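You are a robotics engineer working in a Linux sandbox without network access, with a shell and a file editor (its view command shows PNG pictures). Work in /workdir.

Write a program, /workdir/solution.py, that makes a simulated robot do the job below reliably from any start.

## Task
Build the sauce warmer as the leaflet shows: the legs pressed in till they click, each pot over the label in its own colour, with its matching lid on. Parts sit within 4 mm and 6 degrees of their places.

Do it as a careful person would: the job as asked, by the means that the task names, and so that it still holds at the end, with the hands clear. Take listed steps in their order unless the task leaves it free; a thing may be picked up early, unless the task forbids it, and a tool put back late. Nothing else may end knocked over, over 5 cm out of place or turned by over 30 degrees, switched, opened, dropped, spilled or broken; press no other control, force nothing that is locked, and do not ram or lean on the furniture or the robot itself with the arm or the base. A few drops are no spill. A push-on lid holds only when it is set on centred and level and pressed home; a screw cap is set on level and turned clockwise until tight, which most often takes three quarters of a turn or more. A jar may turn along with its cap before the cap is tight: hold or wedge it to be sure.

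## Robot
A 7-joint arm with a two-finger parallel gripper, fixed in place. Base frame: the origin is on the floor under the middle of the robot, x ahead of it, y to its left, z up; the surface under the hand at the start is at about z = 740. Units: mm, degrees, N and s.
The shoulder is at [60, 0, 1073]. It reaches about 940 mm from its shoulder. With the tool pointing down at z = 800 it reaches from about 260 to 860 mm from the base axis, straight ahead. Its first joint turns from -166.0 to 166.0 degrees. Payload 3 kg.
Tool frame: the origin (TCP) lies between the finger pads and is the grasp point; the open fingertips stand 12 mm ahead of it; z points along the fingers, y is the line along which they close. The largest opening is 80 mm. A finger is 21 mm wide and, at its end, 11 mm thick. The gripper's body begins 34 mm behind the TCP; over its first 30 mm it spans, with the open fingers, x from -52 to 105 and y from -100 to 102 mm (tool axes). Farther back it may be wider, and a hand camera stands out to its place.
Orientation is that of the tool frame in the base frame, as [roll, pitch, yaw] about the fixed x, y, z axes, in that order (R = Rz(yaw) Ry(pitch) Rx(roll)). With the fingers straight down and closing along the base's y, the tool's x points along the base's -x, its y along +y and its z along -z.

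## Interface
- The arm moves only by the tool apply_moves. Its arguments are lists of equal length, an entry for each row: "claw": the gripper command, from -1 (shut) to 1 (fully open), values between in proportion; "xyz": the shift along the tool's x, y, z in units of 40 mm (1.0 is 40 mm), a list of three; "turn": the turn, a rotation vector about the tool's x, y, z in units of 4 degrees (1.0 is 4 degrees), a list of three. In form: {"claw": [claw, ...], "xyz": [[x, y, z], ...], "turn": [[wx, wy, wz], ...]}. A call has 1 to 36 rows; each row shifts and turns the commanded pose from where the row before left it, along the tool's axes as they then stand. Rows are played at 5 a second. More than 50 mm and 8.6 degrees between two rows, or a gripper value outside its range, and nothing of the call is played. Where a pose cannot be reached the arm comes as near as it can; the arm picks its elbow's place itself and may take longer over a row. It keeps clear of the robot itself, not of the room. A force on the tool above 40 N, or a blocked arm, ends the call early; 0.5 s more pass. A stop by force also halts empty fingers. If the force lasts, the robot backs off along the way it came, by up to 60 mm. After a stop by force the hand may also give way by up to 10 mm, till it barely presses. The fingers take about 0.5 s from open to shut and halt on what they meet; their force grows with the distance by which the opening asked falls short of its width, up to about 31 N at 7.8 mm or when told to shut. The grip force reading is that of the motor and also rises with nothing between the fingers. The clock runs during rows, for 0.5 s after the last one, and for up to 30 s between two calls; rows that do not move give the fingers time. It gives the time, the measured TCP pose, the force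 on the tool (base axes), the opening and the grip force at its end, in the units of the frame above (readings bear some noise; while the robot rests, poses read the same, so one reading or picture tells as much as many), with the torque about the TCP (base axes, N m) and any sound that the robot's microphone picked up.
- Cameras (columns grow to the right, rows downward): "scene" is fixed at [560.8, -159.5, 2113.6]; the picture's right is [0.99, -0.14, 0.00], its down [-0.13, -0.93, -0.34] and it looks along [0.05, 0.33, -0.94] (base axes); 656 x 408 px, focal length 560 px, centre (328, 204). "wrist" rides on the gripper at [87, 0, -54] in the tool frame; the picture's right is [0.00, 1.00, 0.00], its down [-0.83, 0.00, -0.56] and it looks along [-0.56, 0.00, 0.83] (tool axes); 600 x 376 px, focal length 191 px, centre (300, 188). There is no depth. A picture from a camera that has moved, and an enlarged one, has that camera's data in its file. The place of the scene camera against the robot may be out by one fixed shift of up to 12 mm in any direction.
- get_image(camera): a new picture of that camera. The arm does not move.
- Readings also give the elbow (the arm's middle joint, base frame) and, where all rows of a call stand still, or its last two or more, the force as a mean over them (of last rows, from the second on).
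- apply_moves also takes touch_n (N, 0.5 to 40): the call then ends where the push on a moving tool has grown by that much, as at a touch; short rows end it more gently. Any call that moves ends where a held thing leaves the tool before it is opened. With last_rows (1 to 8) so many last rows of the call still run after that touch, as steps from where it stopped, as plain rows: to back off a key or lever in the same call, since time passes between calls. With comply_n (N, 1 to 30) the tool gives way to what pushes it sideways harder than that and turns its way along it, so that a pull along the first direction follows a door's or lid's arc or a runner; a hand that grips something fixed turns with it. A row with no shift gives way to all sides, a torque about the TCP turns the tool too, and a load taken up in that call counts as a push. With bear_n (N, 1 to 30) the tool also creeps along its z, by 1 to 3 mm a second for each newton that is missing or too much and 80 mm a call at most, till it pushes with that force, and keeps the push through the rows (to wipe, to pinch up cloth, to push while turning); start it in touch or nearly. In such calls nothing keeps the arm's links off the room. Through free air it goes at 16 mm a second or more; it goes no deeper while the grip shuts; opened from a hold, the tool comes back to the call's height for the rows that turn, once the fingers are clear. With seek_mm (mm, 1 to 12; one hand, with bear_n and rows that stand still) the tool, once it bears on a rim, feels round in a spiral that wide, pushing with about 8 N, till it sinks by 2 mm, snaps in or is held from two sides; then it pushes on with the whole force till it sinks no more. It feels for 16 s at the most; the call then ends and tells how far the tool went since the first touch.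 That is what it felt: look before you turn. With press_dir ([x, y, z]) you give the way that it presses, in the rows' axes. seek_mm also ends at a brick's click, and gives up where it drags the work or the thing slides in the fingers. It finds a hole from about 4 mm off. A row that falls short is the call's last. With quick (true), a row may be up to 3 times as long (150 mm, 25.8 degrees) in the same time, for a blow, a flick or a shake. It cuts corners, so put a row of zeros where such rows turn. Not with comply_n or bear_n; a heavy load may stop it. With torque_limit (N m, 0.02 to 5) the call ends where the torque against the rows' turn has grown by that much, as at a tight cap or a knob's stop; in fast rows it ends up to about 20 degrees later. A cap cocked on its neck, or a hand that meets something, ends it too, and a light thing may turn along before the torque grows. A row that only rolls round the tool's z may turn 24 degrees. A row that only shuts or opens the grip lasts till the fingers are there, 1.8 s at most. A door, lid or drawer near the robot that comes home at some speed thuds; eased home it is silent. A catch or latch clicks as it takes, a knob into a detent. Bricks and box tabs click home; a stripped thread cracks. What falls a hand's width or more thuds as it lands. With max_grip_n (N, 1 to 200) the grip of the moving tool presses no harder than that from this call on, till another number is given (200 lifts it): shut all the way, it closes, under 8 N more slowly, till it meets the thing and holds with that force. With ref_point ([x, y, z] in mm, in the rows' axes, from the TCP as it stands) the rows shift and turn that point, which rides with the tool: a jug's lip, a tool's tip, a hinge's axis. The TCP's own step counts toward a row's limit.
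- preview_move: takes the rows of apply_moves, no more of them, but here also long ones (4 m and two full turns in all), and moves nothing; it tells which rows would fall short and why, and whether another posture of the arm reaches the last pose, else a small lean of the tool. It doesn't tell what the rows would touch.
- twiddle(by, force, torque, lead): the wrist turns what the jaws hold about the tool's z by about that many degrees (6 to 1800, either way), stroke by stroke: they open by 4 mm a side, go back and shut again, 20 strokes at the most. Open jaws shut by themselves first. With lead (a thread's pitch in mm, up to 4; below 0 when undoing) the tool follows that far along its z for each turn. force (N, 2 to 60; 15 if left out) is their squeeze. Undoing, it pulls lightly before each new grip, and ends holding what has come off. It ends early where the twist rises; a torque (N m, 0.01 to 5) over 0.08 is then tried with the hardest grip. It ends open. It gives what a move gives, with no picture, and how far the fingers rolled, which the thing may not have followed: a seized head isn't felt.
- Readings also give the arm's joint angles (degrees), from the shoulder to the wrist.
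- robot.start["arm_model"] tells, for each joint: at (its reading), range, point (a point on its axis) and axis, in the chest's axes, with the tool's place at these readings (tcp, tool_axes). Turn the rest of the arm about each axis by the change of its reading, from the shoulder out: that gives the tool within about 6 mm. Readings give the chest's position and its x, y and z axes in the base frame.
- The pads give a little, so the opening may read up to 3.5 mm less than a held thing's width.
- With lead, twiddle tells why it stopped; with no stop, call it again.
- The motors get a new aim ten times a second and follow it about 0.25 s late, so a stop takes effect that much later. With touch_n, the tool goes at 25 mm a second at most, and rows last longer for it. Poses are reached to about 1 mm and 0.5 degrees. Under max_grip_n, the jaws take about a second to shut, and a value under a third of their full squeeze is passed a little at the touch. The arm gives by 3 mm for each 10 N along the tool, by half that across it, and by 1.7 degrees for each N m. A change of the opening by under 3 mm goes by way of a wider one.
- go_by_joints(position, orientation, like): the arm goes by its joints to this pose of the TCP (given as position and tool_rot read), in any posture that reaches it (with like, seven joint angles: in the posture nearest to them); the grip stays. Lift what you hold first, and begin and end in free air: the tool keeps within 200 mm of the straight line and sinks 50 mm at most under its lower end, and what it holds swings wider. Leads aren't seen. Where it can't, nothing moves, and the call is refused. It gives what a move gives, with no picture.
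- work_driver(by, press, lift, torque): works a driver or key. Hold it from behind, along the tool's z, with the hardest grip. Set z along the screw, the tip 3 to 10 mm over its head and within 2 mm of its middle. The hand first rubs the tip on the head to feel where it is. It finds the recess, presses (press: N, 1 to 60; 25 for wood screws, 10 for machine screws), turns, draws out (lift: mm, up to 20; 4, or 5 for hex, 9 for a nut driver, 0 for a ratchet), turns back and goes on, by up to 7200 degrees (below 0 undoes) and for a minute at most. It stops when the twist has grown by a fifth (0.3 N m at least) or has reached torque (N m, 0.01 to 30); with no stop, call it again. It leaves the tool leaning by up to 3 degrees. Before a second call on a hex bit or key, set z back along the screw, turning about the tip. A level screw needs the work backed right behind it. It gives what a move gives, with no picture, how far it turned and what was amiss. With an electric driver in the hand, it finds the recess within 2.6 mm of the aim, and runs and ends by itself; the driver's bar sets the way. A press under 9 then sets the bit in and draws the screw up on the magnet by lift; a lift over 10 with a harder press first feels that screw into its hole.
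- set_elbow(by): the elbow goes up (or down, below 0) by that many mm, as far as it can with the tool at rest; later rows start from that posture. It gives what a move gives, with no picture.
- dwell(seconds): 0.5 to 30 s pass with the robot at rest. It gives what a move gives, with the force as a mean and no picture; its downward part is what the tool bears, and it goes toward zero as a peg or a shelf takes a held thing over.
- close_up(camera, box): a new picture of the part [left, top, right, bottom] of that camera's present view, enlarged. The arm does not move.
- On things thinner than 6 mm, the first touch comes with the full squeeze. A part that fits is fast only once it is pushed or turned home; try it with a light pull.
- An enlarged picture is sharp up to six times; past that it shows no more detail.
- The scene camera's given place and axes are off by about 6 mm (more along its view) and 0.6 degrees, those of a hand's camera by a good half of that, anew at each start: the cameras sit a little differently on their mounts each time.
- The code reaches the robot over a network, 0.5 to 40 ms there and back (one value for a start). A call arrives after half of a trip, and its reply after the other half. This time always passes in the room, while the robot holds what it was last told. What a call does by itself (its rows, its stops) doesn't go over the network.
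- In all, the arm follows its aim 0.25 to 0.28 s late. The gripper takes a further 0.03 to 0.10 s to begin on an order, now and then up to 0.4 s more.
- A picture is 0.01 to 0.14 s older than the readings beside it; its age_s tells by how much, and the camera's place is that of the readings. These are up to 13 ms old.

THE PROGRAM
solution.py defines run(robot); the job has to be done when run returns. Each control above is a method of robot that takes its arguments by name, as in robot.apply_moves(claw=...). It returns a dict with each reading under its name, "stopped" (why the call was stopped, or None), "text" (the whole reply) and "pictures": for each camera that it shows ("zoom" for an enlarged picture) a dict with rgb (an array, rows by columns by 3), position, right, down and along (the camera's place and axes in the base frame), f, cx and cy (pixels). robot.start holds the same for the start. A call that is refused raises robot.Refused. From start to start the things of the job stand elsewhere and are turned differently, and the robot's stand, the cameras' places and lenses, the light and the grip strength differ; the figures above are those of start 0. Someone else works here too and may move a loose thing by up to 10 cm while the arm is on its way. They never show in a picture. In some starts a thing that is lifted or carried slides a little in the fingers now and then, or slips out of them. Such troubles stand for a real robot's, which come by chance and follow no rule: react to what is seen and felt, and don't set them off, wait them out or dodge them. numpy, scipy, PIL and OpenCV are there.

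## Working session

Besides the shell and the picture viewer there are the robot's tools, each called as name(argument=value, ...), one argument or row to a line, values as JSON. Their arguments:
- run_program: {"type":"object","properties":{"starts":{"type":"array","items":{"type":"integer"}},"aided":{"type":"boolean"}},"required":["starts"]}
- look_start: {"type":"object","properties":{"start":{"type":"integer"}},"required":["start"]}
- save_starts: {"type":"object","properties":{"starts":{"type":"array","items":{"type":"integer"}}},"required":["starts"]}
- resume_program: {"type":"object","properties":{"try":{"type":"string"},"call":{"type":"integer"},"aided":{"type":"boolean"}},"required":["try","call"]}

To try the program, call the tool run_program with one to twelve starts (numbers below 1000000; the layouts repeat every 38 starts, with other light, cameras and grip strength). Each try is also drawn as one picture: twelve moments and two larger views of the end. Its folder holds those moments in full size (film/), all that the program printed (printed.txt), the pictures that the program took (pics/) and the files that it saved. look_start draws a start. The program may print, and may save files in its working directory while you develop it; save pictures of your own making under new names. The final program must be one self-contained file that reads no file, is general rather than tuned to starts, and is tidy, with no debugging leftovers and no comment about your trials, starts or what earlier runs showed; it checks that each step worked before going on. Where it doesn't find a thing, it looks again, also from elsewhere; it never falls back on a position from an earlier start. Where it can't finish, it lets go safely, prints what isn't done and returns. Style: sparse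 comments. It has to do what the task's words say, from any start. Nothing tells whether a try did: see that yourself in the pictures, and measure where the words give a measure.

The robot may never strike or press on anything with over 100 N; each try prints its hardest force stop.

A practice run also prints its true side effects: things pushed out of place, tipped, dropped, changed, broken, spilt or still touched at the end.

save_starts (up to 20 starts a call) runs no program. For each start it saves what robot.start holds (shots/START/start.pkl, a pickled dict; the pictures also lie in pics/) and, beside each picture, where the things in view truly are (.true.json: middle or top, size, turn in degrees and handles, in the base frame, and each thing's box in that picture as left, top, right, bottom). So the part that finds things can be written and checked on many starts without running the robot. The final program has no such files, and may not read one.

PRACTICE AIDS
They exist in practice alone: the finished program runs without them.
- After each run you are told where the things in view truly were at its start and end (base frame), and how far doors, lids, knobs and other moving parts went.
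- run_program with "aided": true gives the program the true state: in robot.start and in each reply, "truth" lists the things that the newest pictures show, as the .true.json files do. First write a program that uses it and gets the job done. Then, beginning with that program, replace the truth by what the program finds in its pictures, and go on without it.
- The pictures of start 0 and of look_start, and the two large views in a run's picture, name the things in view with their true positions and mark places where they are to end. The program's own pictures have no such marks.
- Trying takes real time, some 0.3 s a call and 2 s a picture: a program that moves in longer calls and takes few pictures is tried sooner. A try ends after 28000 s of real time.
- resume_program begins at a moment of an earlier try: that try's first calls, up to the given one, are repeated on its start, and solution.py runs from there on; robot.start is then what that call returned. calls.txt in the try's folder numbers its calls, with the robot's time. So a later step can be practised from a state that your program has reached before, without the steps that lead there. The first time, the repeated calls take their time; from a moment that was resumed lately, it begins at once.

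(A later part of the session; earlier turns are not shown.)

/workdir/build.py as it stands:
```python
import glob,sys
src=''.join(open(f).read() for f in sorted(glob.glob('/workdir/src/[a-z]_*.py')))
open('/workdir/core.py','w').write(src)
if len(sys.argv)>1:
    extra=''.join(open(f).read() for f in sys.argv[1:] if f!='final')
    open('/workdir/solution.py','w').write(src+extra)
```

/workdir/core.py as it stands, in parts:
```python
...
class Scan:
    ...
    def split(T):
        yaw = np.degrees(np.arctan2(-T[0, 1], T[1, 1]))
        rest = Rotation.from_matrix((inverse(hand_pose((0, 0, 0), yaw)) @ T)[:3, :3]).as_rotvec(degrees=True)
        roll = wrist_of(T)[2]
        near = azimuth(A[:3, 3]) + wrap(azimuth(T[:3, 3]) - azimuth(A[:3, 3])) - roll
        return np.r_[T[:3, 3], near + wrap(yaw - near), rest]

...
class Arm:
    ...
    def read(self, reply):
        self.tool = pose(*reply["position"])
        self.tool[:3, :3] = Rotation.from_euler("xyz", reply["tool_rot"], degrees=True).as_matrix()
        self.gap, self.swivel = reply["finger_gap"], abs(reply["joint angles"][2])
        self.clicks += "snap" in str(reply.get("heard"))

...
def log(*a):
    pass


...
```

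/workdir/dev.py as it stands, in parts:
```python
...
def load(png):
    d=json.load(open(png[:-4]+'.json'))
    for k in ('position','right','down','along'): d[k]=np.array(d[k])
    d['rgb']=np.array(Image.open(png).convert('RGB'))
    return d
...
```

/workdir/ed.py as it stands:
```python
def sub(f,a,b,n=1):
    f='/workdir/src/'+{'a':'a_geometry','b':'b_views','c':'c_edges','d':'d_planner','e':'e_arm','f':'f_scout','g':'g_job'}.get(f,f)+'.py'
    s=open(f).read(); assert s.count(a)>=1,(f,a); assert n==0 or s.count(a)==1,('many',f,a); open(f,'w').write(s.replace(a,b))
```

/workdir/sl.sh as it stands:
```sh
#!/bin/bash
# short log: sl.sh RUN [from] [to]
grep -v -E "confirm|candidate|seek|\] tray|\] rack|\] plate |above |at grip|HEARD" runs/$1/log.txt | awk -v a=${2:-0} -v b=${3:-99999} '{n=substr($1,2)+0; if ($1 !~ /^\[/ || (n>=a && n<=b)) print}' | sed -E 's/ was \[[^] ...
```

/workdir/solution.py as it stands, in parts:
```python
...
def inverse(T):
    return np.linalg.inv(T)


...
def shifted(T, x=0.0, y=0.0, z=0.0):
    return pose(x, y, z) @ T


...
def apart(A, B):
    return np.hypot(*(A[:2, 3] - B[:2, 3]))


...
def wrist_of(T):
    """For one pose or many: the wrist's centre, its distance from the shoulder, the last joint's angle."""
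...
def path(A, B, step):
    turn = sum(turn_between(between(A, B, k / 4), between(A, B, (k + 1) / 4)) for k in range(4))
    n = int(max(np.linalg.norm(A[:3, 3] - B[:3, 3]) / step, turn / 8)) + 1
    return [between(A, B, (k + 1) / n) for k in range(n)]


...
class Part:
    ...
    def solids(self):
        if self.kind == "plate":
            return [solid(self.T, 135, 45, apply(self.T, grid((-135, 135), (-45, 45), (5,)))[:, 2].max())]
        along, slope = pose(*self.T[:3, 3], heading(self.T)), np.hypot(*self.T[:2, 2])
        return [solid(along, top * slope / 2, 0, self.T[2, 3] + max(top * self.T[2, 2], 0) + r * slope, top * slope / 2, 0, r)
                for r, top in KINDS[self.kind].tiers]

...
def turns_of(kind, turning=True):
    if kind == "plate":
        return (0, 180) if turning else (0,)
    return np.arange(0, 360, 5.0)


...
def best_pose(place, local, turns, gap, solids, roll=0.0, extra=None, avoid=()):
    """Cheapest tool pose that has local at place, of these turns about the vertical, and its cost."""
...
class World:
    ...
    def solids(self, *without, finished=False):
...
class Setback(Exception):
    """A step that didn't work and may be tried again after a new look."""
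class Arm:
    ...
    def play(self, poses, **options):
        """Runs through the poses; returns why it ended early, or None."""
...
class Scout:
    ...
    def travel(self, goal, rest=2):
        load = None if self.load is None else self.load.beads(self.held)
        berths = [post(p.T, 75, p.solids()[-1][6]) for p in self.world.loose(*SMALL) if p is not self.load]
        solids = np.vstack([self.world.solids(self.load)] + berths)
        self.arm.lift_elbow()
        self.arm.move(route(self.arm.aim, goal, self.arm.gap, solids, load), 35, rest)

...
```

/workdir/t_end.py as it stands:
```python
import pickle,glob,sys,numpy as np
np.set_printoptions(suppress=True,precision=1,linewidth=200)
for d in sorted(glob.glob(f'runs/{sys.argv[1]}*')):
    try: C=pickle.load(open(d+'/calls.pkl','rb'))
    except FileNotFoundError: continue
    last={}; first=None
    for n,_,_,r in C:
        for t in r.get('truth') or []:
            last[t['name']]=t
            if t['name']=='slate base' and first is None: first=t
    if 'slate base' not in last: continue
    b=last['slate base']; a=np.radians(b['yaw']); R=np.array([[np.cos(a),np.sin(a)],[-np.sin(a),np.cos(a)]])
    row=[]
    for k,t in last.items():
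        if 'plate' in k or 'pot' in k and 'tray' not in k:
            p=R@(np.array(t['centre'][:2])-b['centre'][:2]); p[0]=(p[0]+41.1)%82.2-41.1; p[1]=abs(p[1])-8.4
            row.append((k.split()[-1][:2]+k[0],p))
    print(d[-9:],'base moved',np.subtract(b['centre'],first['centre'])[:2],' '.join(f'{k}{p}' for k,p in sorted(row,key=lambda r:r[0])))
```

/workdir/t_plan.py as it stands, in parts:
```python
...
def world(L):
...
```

```bash
cd /workdir && grep -n -E "SETBACK|STOP|TRUTH" runs/032_start57/log.txt | cut -c1-200 | head -30; echo; grep -n -E "SETBACK|STOP|TRUTH" runs/032_start61/log.txt | cut -c1-200 | head -30; python3 t_end.py 032; python3 t_end.py 031
```

```text
47:[45 66s]    TRUTH tealight [323.0, 563.0, 764.0] yaw 111.00 tilt 0 was [501.0, 536.0, 748.0] tcp [322.6 563.2 846. ]
57:[63 89s]    TRUTH tealight [379.0, 504.0, 764.0] yaw 38.00 tilt 0 was [323.0, 563.0, 764.0] tcp [379.1 503.6 846.7]
67:[82 112s]    TRUTH tealight [436.0, 444.0, 764.0] yaw -51.00 tilt 0 was [379.0, 504.0, 764.0] tcp [434.8 443.2 845.3]
77:[100 134s]    TRUTH warmer leg [270.0, 571.0, 800.0] yaw 128.00 tilt 0 was [184.0, 618.0, 800.0] tcp [269.1 571.7 896.7]
87:[117 154s]    TRUTH warmer leg [319.0, 617.0, 800.0] yaw 129.00 tilt 0 was [270.0, 571.0, 800.0] tcp [319.1 619.2 897.1]
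97:[134 176s]    TRUTH warmer leg [439.0, 390.0, 800.0] yaw 108.00 tilt 0 was [270.0, 571.0, 800.0] tcp [438.2 390.8 896. ]
107:[151 200s]    TRUTH warmer leg [489.0, 436.0, 800.0] yaw 98.00 tilt 0 was [439.0, 390.0, 800.0] tcp [488.4 436.4 896.1]
117:[170 229s]    TRUTH warmer plate [379.0, 504.0, 842.0] yaw -47.00 tilt 0 was [128.0, 717.0, 758.0] tcp [352.  534.  972.2]
127:[190 260s]    TRUTH red sauce pot [323.0, 565.0, 832.0] yaw -172.00 tilt 0 was [680.0, 88.0, 765.0] tcp [322.1 563.5 928. ]
137:[209 289s]    TRUTH black sauce pot [379.0, 505.0, 832.0] yaw -116.00 tilt 0 was [539.0, 168.0, 769.0] tcp [377.1 503.3 928.5]
143:[220 304s]    TRUTH pink sauce pot [601.0, 316.0, 771.0] yaw 10.00 tilt 82 was [664.0, 207.0, 769.0] tcp [544.5 331.6 849.3]
144:[220 304s]    STOP stopped in row 8: the held thing left the tool; the commanded pose is now the measured one
145:[220 304s] SETBACK a move ended early (stopped in row 8: the held thing left the tool; the commanded pose is now the measured one)
167:[276 409s]    TRUTH pink sauce pot [621.0, 252.0, 771.0] yaw 11.00 tilt 82 was [664.0, 207.0, 769.0] tcp [613.6 268.6 864.1]
170:[278 413s] SETBACK the pink pot isn't where it was
189:[325 500s]    TRUTH pink sauce pot [638.0, 188.0, 770.0] yaw 13.00 tilt 83 was [664.0, 207.0, 769.0] tcp [633.2 205.5 864.5]
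192:[327 503s] SETBACK the pink pot isn't where it was
207:[360 561s]    TRUTH pink sauce pot [689.0, 92.0, 765.0] yaw 99.00 tilt 0 was [638.0, 188.0, 770.0] tcp [650.8 138.6 864. ]
210:[363 565s] SETBACK the pink pot isn't where it was
230:[406 633s]    TRUTH pink sauce pot [435.0, 444.0, 832.0] yaw 142.00 tilt 0 was [601.0, 316.0, 771.0] tcp [434.7 443.1 929.2]
241:[424 658s]    TRUTH red pot lid [323.0, 565.0, 865.0] yaw 137.00 tilt 0 was [693.0, 345.0, 759.0] tcp [322.3 564.3 947.1]
252:[443 682s]    TRUTH black pot lid [379.0, 505.0, 865.0] yaw 73.00 tilt 0 was [267.0, 396.0, 755.0] tcp [377.9 501.6 946. ]
263:[463 707s]    TRUTH pink pot lid [436.0, 444.0, 865.0] yaw 34.00 tilt 0 was [587.0, 469.0, 755.0] tcp [434.4 442.8 945.7]

46:[48 69s]    TRUTH tealight [388.0, 533.0, 764.0] yaw 76.00 tilt 0 was [282.0, 394.0, 748.0] tcp [386.5 532.5 846. ]
56:[68 94s]    TRUTH tealight [451.0, 481.0, 764.0] yaw -140.00 tilt 0 was [388.0, 533.0, 764.0] tcp [450.8 481.2 846.6]
66:[85 117s]    TRUTH tealight [514.0, 427.0, 764.0] yaw -8.00 tilt 0 was [451.0, 481.0, 764.0] tcp [513.6 426.1 846.2]
76:[105 142s]    TRUTH warmer leg [335.0, 535.0, 800.0] yaw 124.00 tilt 0 was [265.0, 619.0, 800.0] tcp [334.4 535.9 899.1]
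87:[126 167s]    TRUTH warmer leg [380.0, 587.0, 800.0] yaw 125.00 tilt 0 was [335.0, 535.0, 800.0] tcp [379.9 588.4 896. ]
97:[143 189s]    TRUTH warmer leg [523.0, 374.0, 800.0] yaw 104.00 tilt 0 was [335.0, 535.0, 800.0] tcp [523.2 373.3 896.3]
107:[161 214s]    TRUTH warmer leg [568.0, 425.0, 800.0] yaw 110.00 tilt 0 was [523.0, 374.0, 800.0] tcp [567.2 426.1 897.2]
117:[180 244s]    TRUTH warmer plate [453.0, 480.0, 842.0] yaw -41.00 tilt 0 was [209.0, 718.0, 758.0] tcp [483.5 453.6 972.2]
121:[184 248s]    TRUTH red sauce pot [616.0, 489.0, 765.0] yaw 39.00 tilt 0 was [586.0, 535.0, 765.0] tcp [585.7 535.6 838. ]
122:[185 250s]    TRUTH red sauce pot [636.0, 459.0, 765.0] yaw 40.00 tilt 0 was [616.0, 489.0, 765.0] tcp [586.  536.1 792.9]
124:[186 250s] SETBACK the red pot isn't where it was
144:[219 302s]    TRUTH red sauce pot [389.0, 534.0, 832.0] yaw 54.00 tilt 0 was [586.0, 535.0, 765.0] tcp [388.1 532.  930.7]
154:[238 331s]    TRUTH black sauce pot [452.0, 482.0, 832.0] yaw 174.00 tilt 0 was [822.0, 391.0, 765.0] tcp [450.4 481.6 931.8]
160:[248 346s] SETBACK there is no room to set the pink pot down
162:[257 358s]    TRUTH pink sauce pot [644.0, 212.0, 769.0] yaw -151.00 tilt 0 was [561.0, 182.0, 769.0] tcp [644.7 212.8 863.2]
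182:[292 412s]    TRUTH pink sauce pot [514.0, 427.0, 832.0] yaw -127.00 tilt 0 was [561.0, 182.0, 769.0] tcp [512.5 426.2 927.2]
193:[312 439s]    TRUTH red pot lid [389.0, 535.0, 865.0] yaw 170.00 tilt 0 was [742.0, 325.0, 759.0] tcp [389.1 536.7 946.3]
204:[332 465s]    TRUTH black pot lid [452.0, 482.0, 865.0] yaw 41.00 tilt 0 was [402.0, 328.0, 755.0] tcp [451.9 482.4 948. ]
215:[351 491s]    TRUTH pink pot lid [514.0, 428.0, 865.0] yaw 74.00 tilt 0 was [808.0, 290.0, 759.0] tcp [513.4 426.7 947.7]
2_start45 base moved [0. 0.] lib[-0.5  1.5] lip[-0.5  0.1] lir[-0.5  1.4] plw[0.2 0.8] pob[0.2 0.8] pop[0.2 0.9] por[-0.5  1.4]
2_start51 base moved [-1.  0.] lib[-0.6  1.1] lip[0.8 2.5] lir[0.1 2.6] plw[0.3 1.4] pob[-0.6  1.1] pop[-0.2  2.1] por[0.1 2.6]
2_start52 base moved [0. 0.] lib[-0.7  0.8] lip[-0.9 -0.6] lir[ 0.9 -0.6] plw[-0.7  0.8] pob[-0.7  0.8] pop[-0.9  0.8] por[ 0.9 -0.6]
2_start57 base moved [0. 0.] lib[-1.   0.8] lip[0.3 0.8] lir[-0.9  0.7] plw[-0.3  0.1] pob[-1.   0.8] pop[-0.4  0.1] por[-0.9  0.7]
2_start60 base moved [-1.  0.] lib[-0.4  1.9] lip[0.2 1.3] lir[-0.   2.1] plw[-0.8  1. ] pob[0.5 1.4] pop[ 0.6 -0.1] por[-0.5  1.2]
2_start61 base moved [0. 0.] lib[-0.7  1.6] lip[-0.7  1.5] lir[-0.8  0.2] plw[0.7 1.5] pob[-0.7  1.6] pop[-0.   0.7] por[-0.2 -0.5]
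2_start62 base moved [-1.  0.] lib[-0.2  1.5] lip[0.4 2.2] lir[-0.   2.9] plw[-0.2  1.5] pob[-0.1  0.1] pop[0.4 0.8] por[-0.   2.9]
2_start63 base moved [-1.  0.] lib[3.  2.6] lip[2.2 2.6] lir[0.8 1.6] plw[0.6 0.8] pob[2.2 2. ] pop[1.4 2. ] por[0.8 1.6]
2_start65 base moved [0. 0.] lib[0.4 0.8] lip[0.2 2.3] lir[-1.6  1.4] plw[-0.3  1.5] pob[-1.   0.8] pop[-0.5  1.5] por[-0.9  0.7]
2_start66 base moved [-1.  0.] lib[-0.2  2.2] lip[-1.6  2.2] lir[-0.2  0.9] plw[-0.2  0.8] pob[-0.2  0.8] pop[-1.   1.5] por[-0.8  1.6]
1_start40 base moved [-1.  0.] lib[1. 1.] lip[ 1.6 -0.3] lir[-0.4  2.8] plw[0.4 0.2] pob[1.8 0.4] pop[ 1. -1.] por[-0.2  1.4]
1_start42 base moved [0. 0.] lib[-2.1  2.2] lip[-0.9  2.2] lir[-1.9  0.8] plw[-1.4  1.5] pob[-1.4  1.5] pop[-1.6  1.5] por[-1.9  0.8]
1_start45 base moved [0. 0.] lib[-20.5 117.2] lip[-22.6  67.1] lir[-26.9 159.8] plw[34.7 12. ] pob[-29.3 207.7] pop[-9.7 42.1] por[-16.3  53.4]
1_start47 base moved [-1.  0.] lib[-1.4  0.1] lip[-0.2  1.5] lir[-0.5  0.8] plw[0.  1.5] pob[0.  0.1] pop[-0.2  1.5] por[-1.2  0.1]
1_start50 base moved [0. 0.] lib[2.1 0.8] lip[1.2 0.1] lir[0.2 0.1] plw[0.  0.1] pob[1.4 0.1] pop[ 0.5 -0.6] por[ 0.9 -0.6]
1_start51 base moved [0. 1.] lib[-1.5  0.7] lip[-0.7  0.8] lir[-0.8  2.3] plw[-0.2  0.1] pob[-0.6  1.1] pop[-0.7  0.8] por[-0.5  1.3]
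1_start52 base moved [0. 0.] lib[-19.1  66.6] lip[ 26.9 106.2] lir[ -0.2 126. ] plw[-12.7   9.3] pob[-31.5  19.2] pop[-17.   19.2] por[-19.4 116.1]
1_start53 base moved [0. 0.] lib[1.2 0.6] lip[-0.7  0.1] lir[-1.7  2.2] plw[-0.7  1.1] pob[1.2 0.6] pop[-0.7  0.1] por[-0.8  2. ]
1_start54 base moved [0. 0.] lib[-1.4  1.5] lip[-0.9  0.8] lir[-1.2  1.5] plw[-0.7  0.8] pob[-1.4  1.5] pop[-1.6  0.1] por[-0.5  0.8]
1_start56 base moved [0. 0.] lib[0.2 2.2] lip[0.2 0.7] lir[0.9 3. ] plw[-0.5  1.6] pob[0.2 2.2] pop[-0.4  1.5] por[0.7 1.6]
```

```bash
cd /workdir && ./sl.sh 032_start57 210 410; echo; ./sl.sh 032_start61 238 295
```

```text
[210 289s] pin black pot 0.75 [378.33 504.81 807. ] [-0.26 0.78] 58.07
[210 289s] grip pink pot 2.70 tilt -0.00 [554.22 -1.02] 76
[213 294s] pin pink pot 0.94 [663.74 207.38 744. ] [0.68 0.01] 0.00
[217 299s] pin pink pot 0.87 [663.69 207.48 744. ] [-0.05 0.1 ] 0.00
[220 304s] TRUTH pink sauce pot [601.0, 316.0, 771.0] yaw 10.00 tilt 82 tcp [544.5 331.6 849.3]
[220 304s] STOP stopped in row 8: the held thing left the tool; the commanded pose is now the measured one
[220 304s] SETBACK a move ended early (stopped in row 8: the held thing left the tool; the commanded pose is now the measured one)
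[237 328s] warmer 0.94 [0.18 0.25] -0.02
[237 328s] legs [0.13 0.18 0.11 0.05 0.11 0.23 0.12 0.09]
[237 328s] suspect pink pot 0.87 [594.66 314.08] 762.00
[244 341s] hunt pink pot 0.53 [600.6 316.35 770.02] 80.16 104.75
[244 341s] suspect pink pot 0.40 [336.69 518.11] 742.00
[253 357s] hunt pink pot 0.28 [324.25 513.01 772.66] 68.37 24.62
[253 357s] suspect pink pot 0.36 [392.39 459.84] 742.00
[260 373s] hunt pink pot 0.26 [374.12 452.87 755.03] 72.70 -149.70
[267 388s] hunt pink pot 0.23 [443.4 436.21 776. ] 77.25 133.13
[267 388s] grip pink pot 0.00 tilt -0.00 [550.36 -72.78] 70
[273 402s] hinge [ 2.02 0.36 -0.13] gap 57.50
[274 406s] swung [613.4 268.5 794.4] gap 57.50
[276 409s] TRUTH pink sauce pot [621.0, 252.0, 771.0] yaw 11.00 tilt 82 tcp [613.6 268.6 864.1]
[276 409s] grip pink pot 2.69 tilt -0.00 [531.79 1.18] 76
[278 413s] pin pink pot 0.07 [616.67 261.99 744. ] [ 3.27 -6.51] 104.70
[278 413s] SETBACK the pink pot isn't where it was
[295 436s] warmer 0.97 [-0. 0.41] 0.01
[295 436s] legs [0.15 0.11 0.1 0.08 0.15 0.19 0.15 0.1 ]
[295 436s] suspect pink pot 0.92 [619.85 252.05] 742.00
[303 451s] hunt pink pot 0.52 [620.63 252.7 769.4 ] 80.28 104.39
[303 451s] suspect pink pot 0.35 [355.71 604.83] 742.00
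[310 464s] hunt pink pot 0.22 [357.71 617.37 775.54] 101.55 133.64
[310 464s] suspect pink pot 0.32 [381.67 559.39] 762.00
[317 479s] hunt pink pot 0.19 [426.99 443.21 822.93] 101.43 33.85
[317 479s] grip pink pot 0.00 tilt -0.00 [537.43 -78.42] 70
[322 492s] hinge [ 0.02 -0.74 -0.29] gap 56.00
[323 497s] swung [633.2 206.2 793.5] gap 56.00
[325 500s] TRUTH pink sauce pot [638.0, 188.0, 770.0] yaw 13.00 tilt 83 tcp [633.2 205.5 864.5]
[325 500s] grip pink pot 2.69 tilt -0.00 [525.91 0.39] 76
[327 503s] pin pink pot 0.08 [630.69 206.16 744. ] [-2.51 -0.04] 104.40
[327 503s] SETBACK the pink pot isn't where it was
[345 528s] warmer 0.97 [0.11 0.47] 0.00
[345 528s] legs [0.1 0.19 0.1 0.08 0.08 0.2 0.17 0.17]
[345 528s] suspect pink pot 0.86 [635.74 183.11] 742.00
[352 542s] hunt pink pot 0.66 [637.79 188.1 770.18] 82.96 105.16
[352 542s] grip pink pot 0.00 tilt -0.00 [528. -85.35] 70
[357 553s] hinge [ 0.23 -0.09 0.11] gap 55.90
[358 557s] swung [651.2 139. 794. ] gap 55.90
[360 561s] TRUTH pink sauce pot [689.0, 92.0, 765.0] yaw 99.00 tilt 0 tcp [650.8 138.6 864. ]
[360 561s] grip pink pot 2.70 tilt -0.00 [524.08 -1.67] 76
[363 565s] pin pink pot 0.09 [662.06 136.59 744. ] [10.86 -2.41] 104.90
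[363 565s] SETBACK the pink pot isn't where it was
[380 589s] warmer 0.95 [0.05 0.26] -0.04
[380 589s] legs [0.14 0.13 0.1 0.07 0.12 0.24 0.16 0.12]
[380 589s] suspect pink pot 0.45 [672.38 98.07] 742.00
[387 603s] hunt pink pot 0.71 [688.82 91.89 765.3 ] 0.90 166.61
[387 603s] grip pink pot 2.70 tilt -0.83 [549.3 -1.6] 76
[390 609s] pin pink pot 0.84 [688.64 91.57 740.3 ] [-0.56 -0.23] 0.08
[394 614s] pin pink pot 0.91 [689.02 91.77 740.31] [0.38 0.2 ] 0.08
[399 622s] hold pink pot 0.84 [-0.43 0.71 -0.08] [-0. 1.15 0. ]
[400 622s] warmer 0.85 [-0.12 0.29] -0.23
[404 630s] set pink pot True [ 0.08 -0.76 0.4 ] False
[406 633s] TRUTH pink sauce pot [435.0, 444.0, 832.0] yaw 142.00 tilt 0 tcp [434.7 443.1 929.2]
[407 633s] pin pink pot 0.82 [434.54 443.87 807. ] [-0.1 -0.04] 53.07
[407 633s] grip red lid 0.16 tilt -0.00 [639.67 -1.37] 34
[410 637s] pin red lid 0.93 [692.59 345.23 744. ] [0.16 0.04] 0.00

[238 331s] TRUTH black sauce pot [452.0, 482.0, 832.0] yaw 174.00 tilt 0 tcp [450.4 481.6 931.8]
[239 331s] pin black pot 0.85 [451.59 482.45 807. ] [-0.06 1.68] -140.68
[239 331s] grip pink pot 2.69 tilt -0.00 [449.7 0.07] 76
[242 338s] pin pink pot 0.97 [560.3 182.1 744. ] [ 0.49 -0.53] 0.00
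[246 343s] pin pink pot 0.89 [560.27 182.02 744. ] [-0.03 -0.07] 0.00
[248 346s] SETBACK there is no room to set the pink pot down
[253 351s] hold pink pot 0.88 [-0.25 0.51 0.62] [-0. -0.2 0. ]
[257 358s] TRUTH pink sauce pot [644.0, 212.0, 769.0] yaw -151.00 tilt 0 tcp [644.7 212.8 863.2]
[274 382s] warmer 0.94 [-0.39 0.04] -0.03
[274 382s] legs [0.08 0.07 0.12 0.1 0.23 0.11 0.34 0.2 ]
[274 382s] grip pink pot 2.69 tilt -0.00 [537.55 0.02] 76
[276 389s] pin pink pot 0.99 [643.47 211.87 744. ] [ 0.08 -0.69] 0.00
[280 394s] pin pink pot 0.89 [643.86 212.06 744. ] [0.39 0.19] 0.00
[285 400s] hold pink pot 0.83 [-0.28 0.48 0.18] [-0. 0.13 0. ]
[286 400s] warmer 0.81 [-0.34 -0.24] -0.06
[290 408s] set pink pot True [-0.09 0.1 0. ] False
[292 412s] TRUTH pink sauce pot [514.0, 427.0, 832.0] yaw -127.00 tilt 0 tcp [512.5 426.2 927.2]
[293 412s] pin pink pot 0.83 [513.52 427.81 807. ] [-0.47 0.62] 44.32
[293 412s] grip red lid 0.03 tilt -0.00 [674.72 0.56] 34
[295 415s] pin red lid 0.95 [741.75 325.49 744. ] [-0.18 -0.69] 0.00
```

```bash
cd /workdir && cat > t_end2.py <<'EOF'
import pickle,glob,sys,numpy as np
np.set_printoptions(suppress=True,precision=2,linewidth=200)
A={}
for d in sorted(sum((glob.glob(f'runs/{p}*') for p in sys.argv[1:]),[])):
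    try: C=pickle.load(open(d+'/calls.pkl','rb'))
    except FileNotFoundError: continue
    for n,_,_,r in C[::-1]:
        T=r.get('truth') or []
        b=[t for t in T if t['name']=='slate base']
        if not b: continue
        b=b[0]; a=np.radians(b['yaw']); R=np.array([[np.cos(a),np.sin(a)],[-np.sin(a),np.cos(a)]])
        loc=lambda t:R@(np.array(t['centre'][:2])-b['centre'][:2])
        legs=[loc(t) for t in T if t['name']=='warmer leg' and abs(loc(t)[0])<130 and abs(loc(t)[1])<50]
        if len(legs)==4:
            m=np.mean(legs,0); s=np.sign(m[1]); A.setdefault('legs',[]).append(m*s)
            tl=[loc(t) for t in T if t['name']=='tealight']
            if len(tl)==3: A.setdefault('tea',[]).append(np.mean(tl,0)*s)
            for t in T:
                if 'plate' in t['name'] and np.linalg.norm(loc(t))<20: A.setdefault('plate',[]).append(loc(t)*s)
            break
for k,v in A.items(): print(k,len(v),np.mean(v,0),np.std(v,0))
print(b)
EOF
python3 t_end2.py 029 030 031 032; grep "at grip" runs/032_start61/log.txt; cat x_drop.py
```

```text
legs 25 [0.04 8.56] [0.25 0.36]
tea 18 [-0.05  8.34] [0.38 0.55]
plate 25 [-0.03  9.26] [0.64 0.55]
{'name': 'slate base', 'centre': [368.0, 381.0, 751.0], 'size': [290.0, 127.0, 22.0], 'yaw': -42.0, 'tilt': 0, 'foot_top_z': [740.0, 762.0]}
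[37 57s] at grip [ 1.68  0.27 -0.2 ] gap 35.70
[56 79s] at grip [ 0.94 -0.3  -0.9 ] gap 35.60
[75 103s] at grip [ 0.38 -0.45  0.1 ] gap 35.50
[93 128s] at grip [ 0.82  0.17 -1.6 ] gap 10.90
[113 151s] at grip [-0.35  0.78  0.4 ] gap 11.00
[133 174s] at grip [ 0.27  0.68 -0.4 ] gap 11.00
[150 198s] at grip [ 0.29 -0.46  1.1 ] gap 11.20
[169 227s] at grip [ 0.74  0.82 -0.9 ] gap 29.60
[209 285s] at grip [0.84 0.29 0.36] gap 55.80
[227 313s] at grip [-0.56  0.92 -0.39] gap 55.20
[247 344s] at grip [-0.52 -0.11  2.  ] gap 56.50
[281 395s] at grip [ 0.22 -0.73  0.6 ] gap 56.00
[300 421s] at grip [-1.55  0.11 -0.1 ] gap 14.60
[320 448s] at grip [-0.76  0.41 -0.5 ] gap 14.70
[340 475s] at grip [ 0.16 -0.11 -0.28] gap 14.50

# drops chosen parts on purpose, to practise the recovery
_bring=Job.bring
def _bring2(j,target,height):
    p=j.load; w=j.world; a=j.arm
    if not hasattr(j,'rng'): j.rng=np.random.default_rng(int(abs(w.base[0,3])*1000)); j.todo=list(DROPS)
    rng=j.rng; kind=p.kind
    if kind in j.todo and rng.uniform()<(1 if len([1 for k in j.remaining() if k[0]==kind])<=j.todo.count(kind) else .5) and p.T is not None and j.bound_for and j.bound_for[0] is p:
        S=w.solids(p)
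        for _ in range(600):
            u=rng.uniform(0.1,.9); xy=p.T[:3,3]*(1-u)+target[:3,3]*u+rng.normal(0,40+_/8,3)
            spot=pose(*xy[:2],900); spot[2,3]=w.floor(spot)
            tilt={'leg':rng.uniform(8,20),'lid':rng.uniform(85,100),'plate':0}.get(kind,rng.uniform(60,72))
            T=spot@pose(0,0,{'leg':10,'lid':75,'plate':40}.get(kind,34),rng.uniform(0,360))@pitched(tilt)@inverse(j.held)
            room=min([distance(spot[:3,3],s) for s in S if s[6]>spot[2,3]+1])
            ok=j.chart.score([("wood+green+slate+pale",TABLE,annulus(0,110),1.0)],*xy[:2],0)
            z=T[:3,2]; c,st,_=wrist_of(T)
            if room>(25 if kind!='plate' else 0) and ok>.85 and strain(T)<1 and st<670 and clearance(T[None],70,S,p.beads(j.held))[0]>8 and (kind in('leg','plate') or abs(z@unit(np.cross((0,0,1),c-SHOULDER)))>.6*np.hypot(*z[:2]) and T[2,0]>0): break
        else: log('no spot',kind); return _bring(j,target,height)
        j.todo.remove(kind)
        j.travel(shifted(T,z=60)); a.move([T],10,2); a.open_to(j.grip.width+22); a.rise(60,20,3); a.open_to(0); log('LAID',p.name,spot[:3,3])
        raise Setback('dropped on purpose')
    return _bring(j,target,height)
Job.bring=_bring2
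DROPS=['leg','leg']; STEPS=STEPS[:7]; Job.inspect=lambda j:None
```

```bash
cd /workdir && grep -h -E "\] (above|set|pressed) " runs/032_start63/log.txt | tail -24; ./sl.sh 032_start63 150 400 | grep -E "pin|warmer|hold|inspect" | tail -45
```

```text
[141 181s] above 2 [ 0.28 -0.79 18.2 ]
[142 182s] set leg True [ 0.18  0.51 12.3 ] False
[143 185s] pressed leg [0.08 0.11 0.  ] True
[161 208s] above 0 [ 0.21 -0.05 17.24]
[162 211s] set leg True [-0.09 -0.35  0.44] True
[179 232s] above 0 [-0.18  0.46 17.53]
[180 234s] set leg True [ 0.02 -0.54  0.63] True
[198 261s] above 0 [ 0.06  0.05 16.26]
[199 264s] set plate True [0.46 0.55 0.66] False
[218 288s] above 0 [-0.78  0.18 42.3 ]
[219 292s] set red pot True [0.52 0.98 0.2 ] False
[236 312s] above 0 [-0.08  0.44 41.81]
[237 316s] set black pot True [-0.68  0.44 -0.39] False
[255 340s] above 0 [-0.58  0.47 42.6 ]
[256 345s] set pink pot True [-1.18  1.17 -0.1 ] False
[273 366s] above 0 [-0.27 -0.06 11.2 ]
[274 368s] set red lid True [-0.27  0.24 -0.1 ] False
[275 369s] pressed red lid [-0.27 -0.06 -0.1 ] False
[293 392s] above 0 [-0.36  0.08 10.9 ]
[294 394s] set black lid True [ 1.24  2.18 -0.1 ] False
[295 396s] pressed black lid [ 0.54  2.78 -0.1 ] False
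[315 419s] above 0 [ 0.81 -0.25 11.8 ]
[316 421s] set pink lid True [-0.19  1.05 -0.4 ] False
[317 423s] pressed pink lid [ 0.31  1.45 -0.4 ] False
[195 258s] hold plate 0.96 [0.1 1.01 0.31] [-0.08 -0.06 0.3 ]
[196 258s] warmer 1.00 [ 0.11 -0.34] 0.08
[201 268s] TRUTH warmer plate [394.0, 368.0, 842.0] yaw 53.00 tilt 0 tcp [419.2 400.2 972.9]
[202 268s] pin plate 0.97 [393.9 368.79 840. ] [0.36 0.93] 52.81
[205 273s] pin red pot 0.94 [591.16 177.35 744. ] [0.04 0.17] 0.00
[209 277s] pin red pot 0.92 [591.42 177.15 744. ] [ 0.26 -0.2 ] 0.00
[214 284s] hold red pot 0.91 [-0.15 0.3 0.29] [-0. -0.33 0. ]
[215 284s] warmer 0.85 [-0.17 -0.27] 0.00
[222 296s] pin red pot 0.83 [344.2 303.57 807. ] [0.12 0.76] 47.89
[224 298s] pin black pot 0.87 [487.88 209.77 744. ] [-0.8 0.59] 0.00
[228 303s] pin black pot 0.81 [487.88 209.66 744. ] [-0. -0.11] 0.00
[233 309s] hold black pot 0.86 [0.09 0.42 0.48] [ 0. -0.38 0. ]
[234 309s] warmer 0.93 [-0.25 -0.07] 0.02
[240 319s] pin black pot 0.77 [392.59 368.82 807. ] [-1.13 0.49] 47.89
[240 319s] grip pink pot 2.70 tilt -0.00 [507.22 -1.33] 76
[242 324s] pin pink pot 0.96 [649.46 38.04 740. ] [0.95 0.31] 0.00
[246 328s] pin pink pot 0.93 [649.7 37.81 740. ] [ 0.24 -0.23] 0.00
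[251 337s] hold pink pot 0.92 [0.01 0.23 0.49] [ 0. 0.08 -0. ]
[252 337s] warmer 0.93 [ 0.01 -0.09] 0.04
[256 345s] set pink pot True [-1.18 1.17 -0.1 ] False
[258 348s] TRUTH pink sauce pot [442.0, 435.0, 832.0] yaw -108.00 tilt 0 tcp [442.3 433.9 929.6]
[259 348s] pin pink pot 0.85 [442.09 435.62 807. ] [-1.27 1.78] 47.89
[261 351s] pin red lid 0.88 [710.48 371.09 740. ] [-0.08 -0.41] 0.00
[265 356s] pin red lid 0.90 [710.43 371.34 740. ] [-0.04 0.25] 0.00
[270 364s] hold red lid 0.78 [0.34 0.11 0.15] [0. 1.14 0. ]
[271 364s] pin red pot 0.60 [344.31 303.65 807. ] [0.11 0.08] 47.89
[278 373s] pin red lid 0.71 [343.56 303.75 850. ] [-0.52 0.81] 82.89
[281 378s] pin black lid 0.89 [722.2 143.24 740. ] [0.28 0.21] 0.00
[285 382s] pin black lid 0.65 [722.1 142.92 740. ] [-0.1 -0.32] 0.00
[290 390s] hold black lid 0.75 [-0.62 0.33 -0.53] [0. 2.94 0. ]
[291 390s] pin black pot 0.63 [392.43 368.93 807. ] [-0.17 0.11] 47.89
[298 399s] pin black lid 0.84 [393.79 371.15 850. ] [0.72 2.81] 7.89
[298 399s] grip pink lid 0.12 tilt -0.00 [527.92 1.49] 34
[301 403s] pin pink lid 0.85 [578.3 317.19 744. ] [ 0.52 -0.01] 0.00
[306 408s] pin pink lid 0.81 [578.2 317.09 744. ] [-0.1 -0.1] 0.00
[311 415s] hold pink lid 0.85 [0.28 0.39 0.35] [-0. 0.23 -0. ]
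[312 415s] pin pink pot 0.66 [441.94 435.6 807. ] [-0.16 -0.02] 47.89
[316 421s] set pink lid True [-0.19 1.05 -0.4 ] False
[317 423s] pressed pink lid [ 0.31 1.45 -0.4 ] False
[319 426s] TRUTH pink pot lid [443.0, 436.0, 865.0] yaw -27.00 tilt 0 tcp [441.9 435.7 945.6]
[320 426s] pin pink lid 0.78 [442.54 436.03 850. ] [-0.08 1.52] 47.89
[329 437s] warmer 0.86 [-0.13 -0.12] 0.07
[329 437s] inspect red lid 0.65 [-0.67 0.96 -0.51] 1.17
[329 437s] inspect black lid 0.72 [-0.01 2.96 0.49] 1.07
[329 437s] inspect pink lid 0.71 [-0.37 3.08 -0.24] 1.98
```

```bash
cd /workdir && cat > t_bias.py <<'EOF'
import re,glob,sys,pickle,numpy as np
np.set_printoptions(suppress=True,precision=2,linewidth=200)
A={}
vec=lambda s:np.array([float(x) for x in s.split()])
for d in sorted(sum((glob.glob(f'runs/{p}*') for p in sys.argv[1:]),[])):
    try: L=open(d+'/log.txt').read().splitlines(); C={c[0]:c for c in pickle.load(open(d+'/calls.pkl','rb'))}
    except FileNotFoundError: continue
    above=None; lastset=None
    for l in L:
        m=re.match(r'\[(\d+) \d+s\] (above|set|pressed|pin) (.*?)\[(.*?)\](.*)',l)
        if not m: continue
        n=int(m[1]); 
        if m[2]=='above': above=vec(m[4]); continue
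        if m[2]=='pin':
            if lastset:
                k,R=lastset; off=vec(re.search(r'\[(.*?)\]',m[5])[1]); A.setdefault((k,'pin'),[]).append(R@off); lastset=None
            continue
        kind=[k for k in('tealight','leg','plate','pot','lid') if k in m[3]][0]
        p=np.array(C[n][3]['position'][:2])-(60,0); u=p/np.linalg.norm(p); R=np.array([u,[-u[1],u[0]]])
        e=vec(m[4])
        if m[2]=='set': A.setdefault((kind,'above'),[]).append(R@above[:2])
        A.setdefault((kind,m[2]),[]).append(R@e[:2]); lastset=(kind,R)
for k,v in sorted(A.items()): print(k,len(v),'mean rad/tan',np.mean(v,0),'sd',np.std(v,0),'max',np.linalg.norm(v,axis=1).max().round(2))
EOF
python3 t_bias.py 029 030 031 032
```

```text
('leg', 'above') 110 mean rad/tan [ 0.05 -0.02] sd [0.37 0.32] max 1.09
('leg', 'pin') 103 mean rad/tan [-0.13  0.04] sd [0.35 0.27] max 1.13
('leg', 'pressed') 21 mean rad/tan [-0.14 -0.13] sd [0.61 0.43] max 2.03
('leg', 'set') 110 mean rad/tan [-0.01 -0.19] sd [0.5  0.42] max 2.29
('lid', 'above') 75 mean rad/tan [ 0.04 -0.05] sd [0.36 0.35] max 1.15
('lid', 'pin') 75 mean rad/tan [0.64 0.21] sd [0.69 0.64] max 2.9
('lid', 'pressed') 75 mean rad/tan [ 0.57 -0.11] sd [0.6 0.5] max 2.83
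('lid', 'set') 75 mean rad/tan [ 0.32 -0.08] sd [0.58 0.52] max 2.51
('plate', 'above') 28 mean rad/tan [0.02 0.13] sd [0.47 0.33] max 1.5
('plate', 'pin') 25 mean rad/tan [0.28 0.15] sd [0.4 0.5] max 1.16
('plate', 'set') 28 mean rad/tan [ 0.19 -0.01] sd [0.45 0.51] max 1.33
('pot', 'above') 77 mean rad/tan [ 0.01 -0.03] sd [0.37 0.36] max 1.23
('pot', 'pin') 75 mean rad/tan [0.19 0.27] sd [0.74 0.7 ] max 2.19
('pot', 'set') 77 mean rad/tan [ 0.18 -0.03] sd [0.7  0.55] max 2.49
('tealight', 'above') 83 mean rad/tan [ 0.04 -0.08] sd [0.37 0.41] max 1.75
('tealight', 'pin') 78 mean rad/tan [-0.32  0.43] sd [0.76 0.54] max 1.72
('tealight', 'set') 83 mean rad/tan [0.2  0.01] sd [0.61 0.45] max 1.89
```

```bash
cd /workdir && cp -r src tmp/src_v5 && python3 - <<'EOF'
from ed import sub
sub('d','((44, 43, 58, 0),))','((44, 43, 58, 60),))')
sub('g','''        part = self.load
        cost, tool = best_pose(target, inverse(self.held), turns_of(part.kind), self.grip.width + 10,
                               self.world.solids(part), wrist_of(self.arm.tool)[2])
        if not np.isfinite(cost):
            raise Setback(f"there is no room to set the {part.name} down")
        self.travel(shifted(tool, z=height))
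        return inverse(target) @ tool @ self.held
''','''        part = self.load
        for spare in (0, 3):
            place = shifted(target, z=spare)
            cost, tool = best_pose(place, inverse(self.held), turns_of(part.kind), self.grip.width + 10,
                                   self.world.solids(part), wrist_of(self.arm.tool)[2])
            if np.isfinite(cost):
                self.travel(shifted(tool, z=height - spare))
                return inverse(place) @ tool @ self.held
        raise Setback(f"there is no room to set the {part.name} down")
''')
sub('g','''    def insert(self, k):
''','''    def centre(self, goal):
        """Eases the load back within the play that its seat leaves."""
        arm = self.arm
        if apart(arm.tool, goal) > 1.0:
            arm.play(path(arm.aim, shifted(arm.aim, *(goal - arm.tool)[:2, 3], 0.5), 1.0), touch_n=4)
            log('centred', self.load.name, (arm.tool - goal)[:3, 3])

    def insert(self, k):
''')
sub('g','''            raise Setback(f"the {part.name} doesn't go in")
''','''            raise Setback(f"the {part.name} doesn't go in")
        if kind != "leg":
            self.centre(shifted(goal, *offset))
''')
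EOF
sed -i '$ d' x_drop.py && echo "DROPS=['tealight','pot','lid']" >> x_drop.py && python3 build.py devlog.py x_drop.py && tail -3 solution.py
```

```text
    return _bring(j,target,height)
Job.bring=_bring2
DROPS=['tealight','pot','lid']
```

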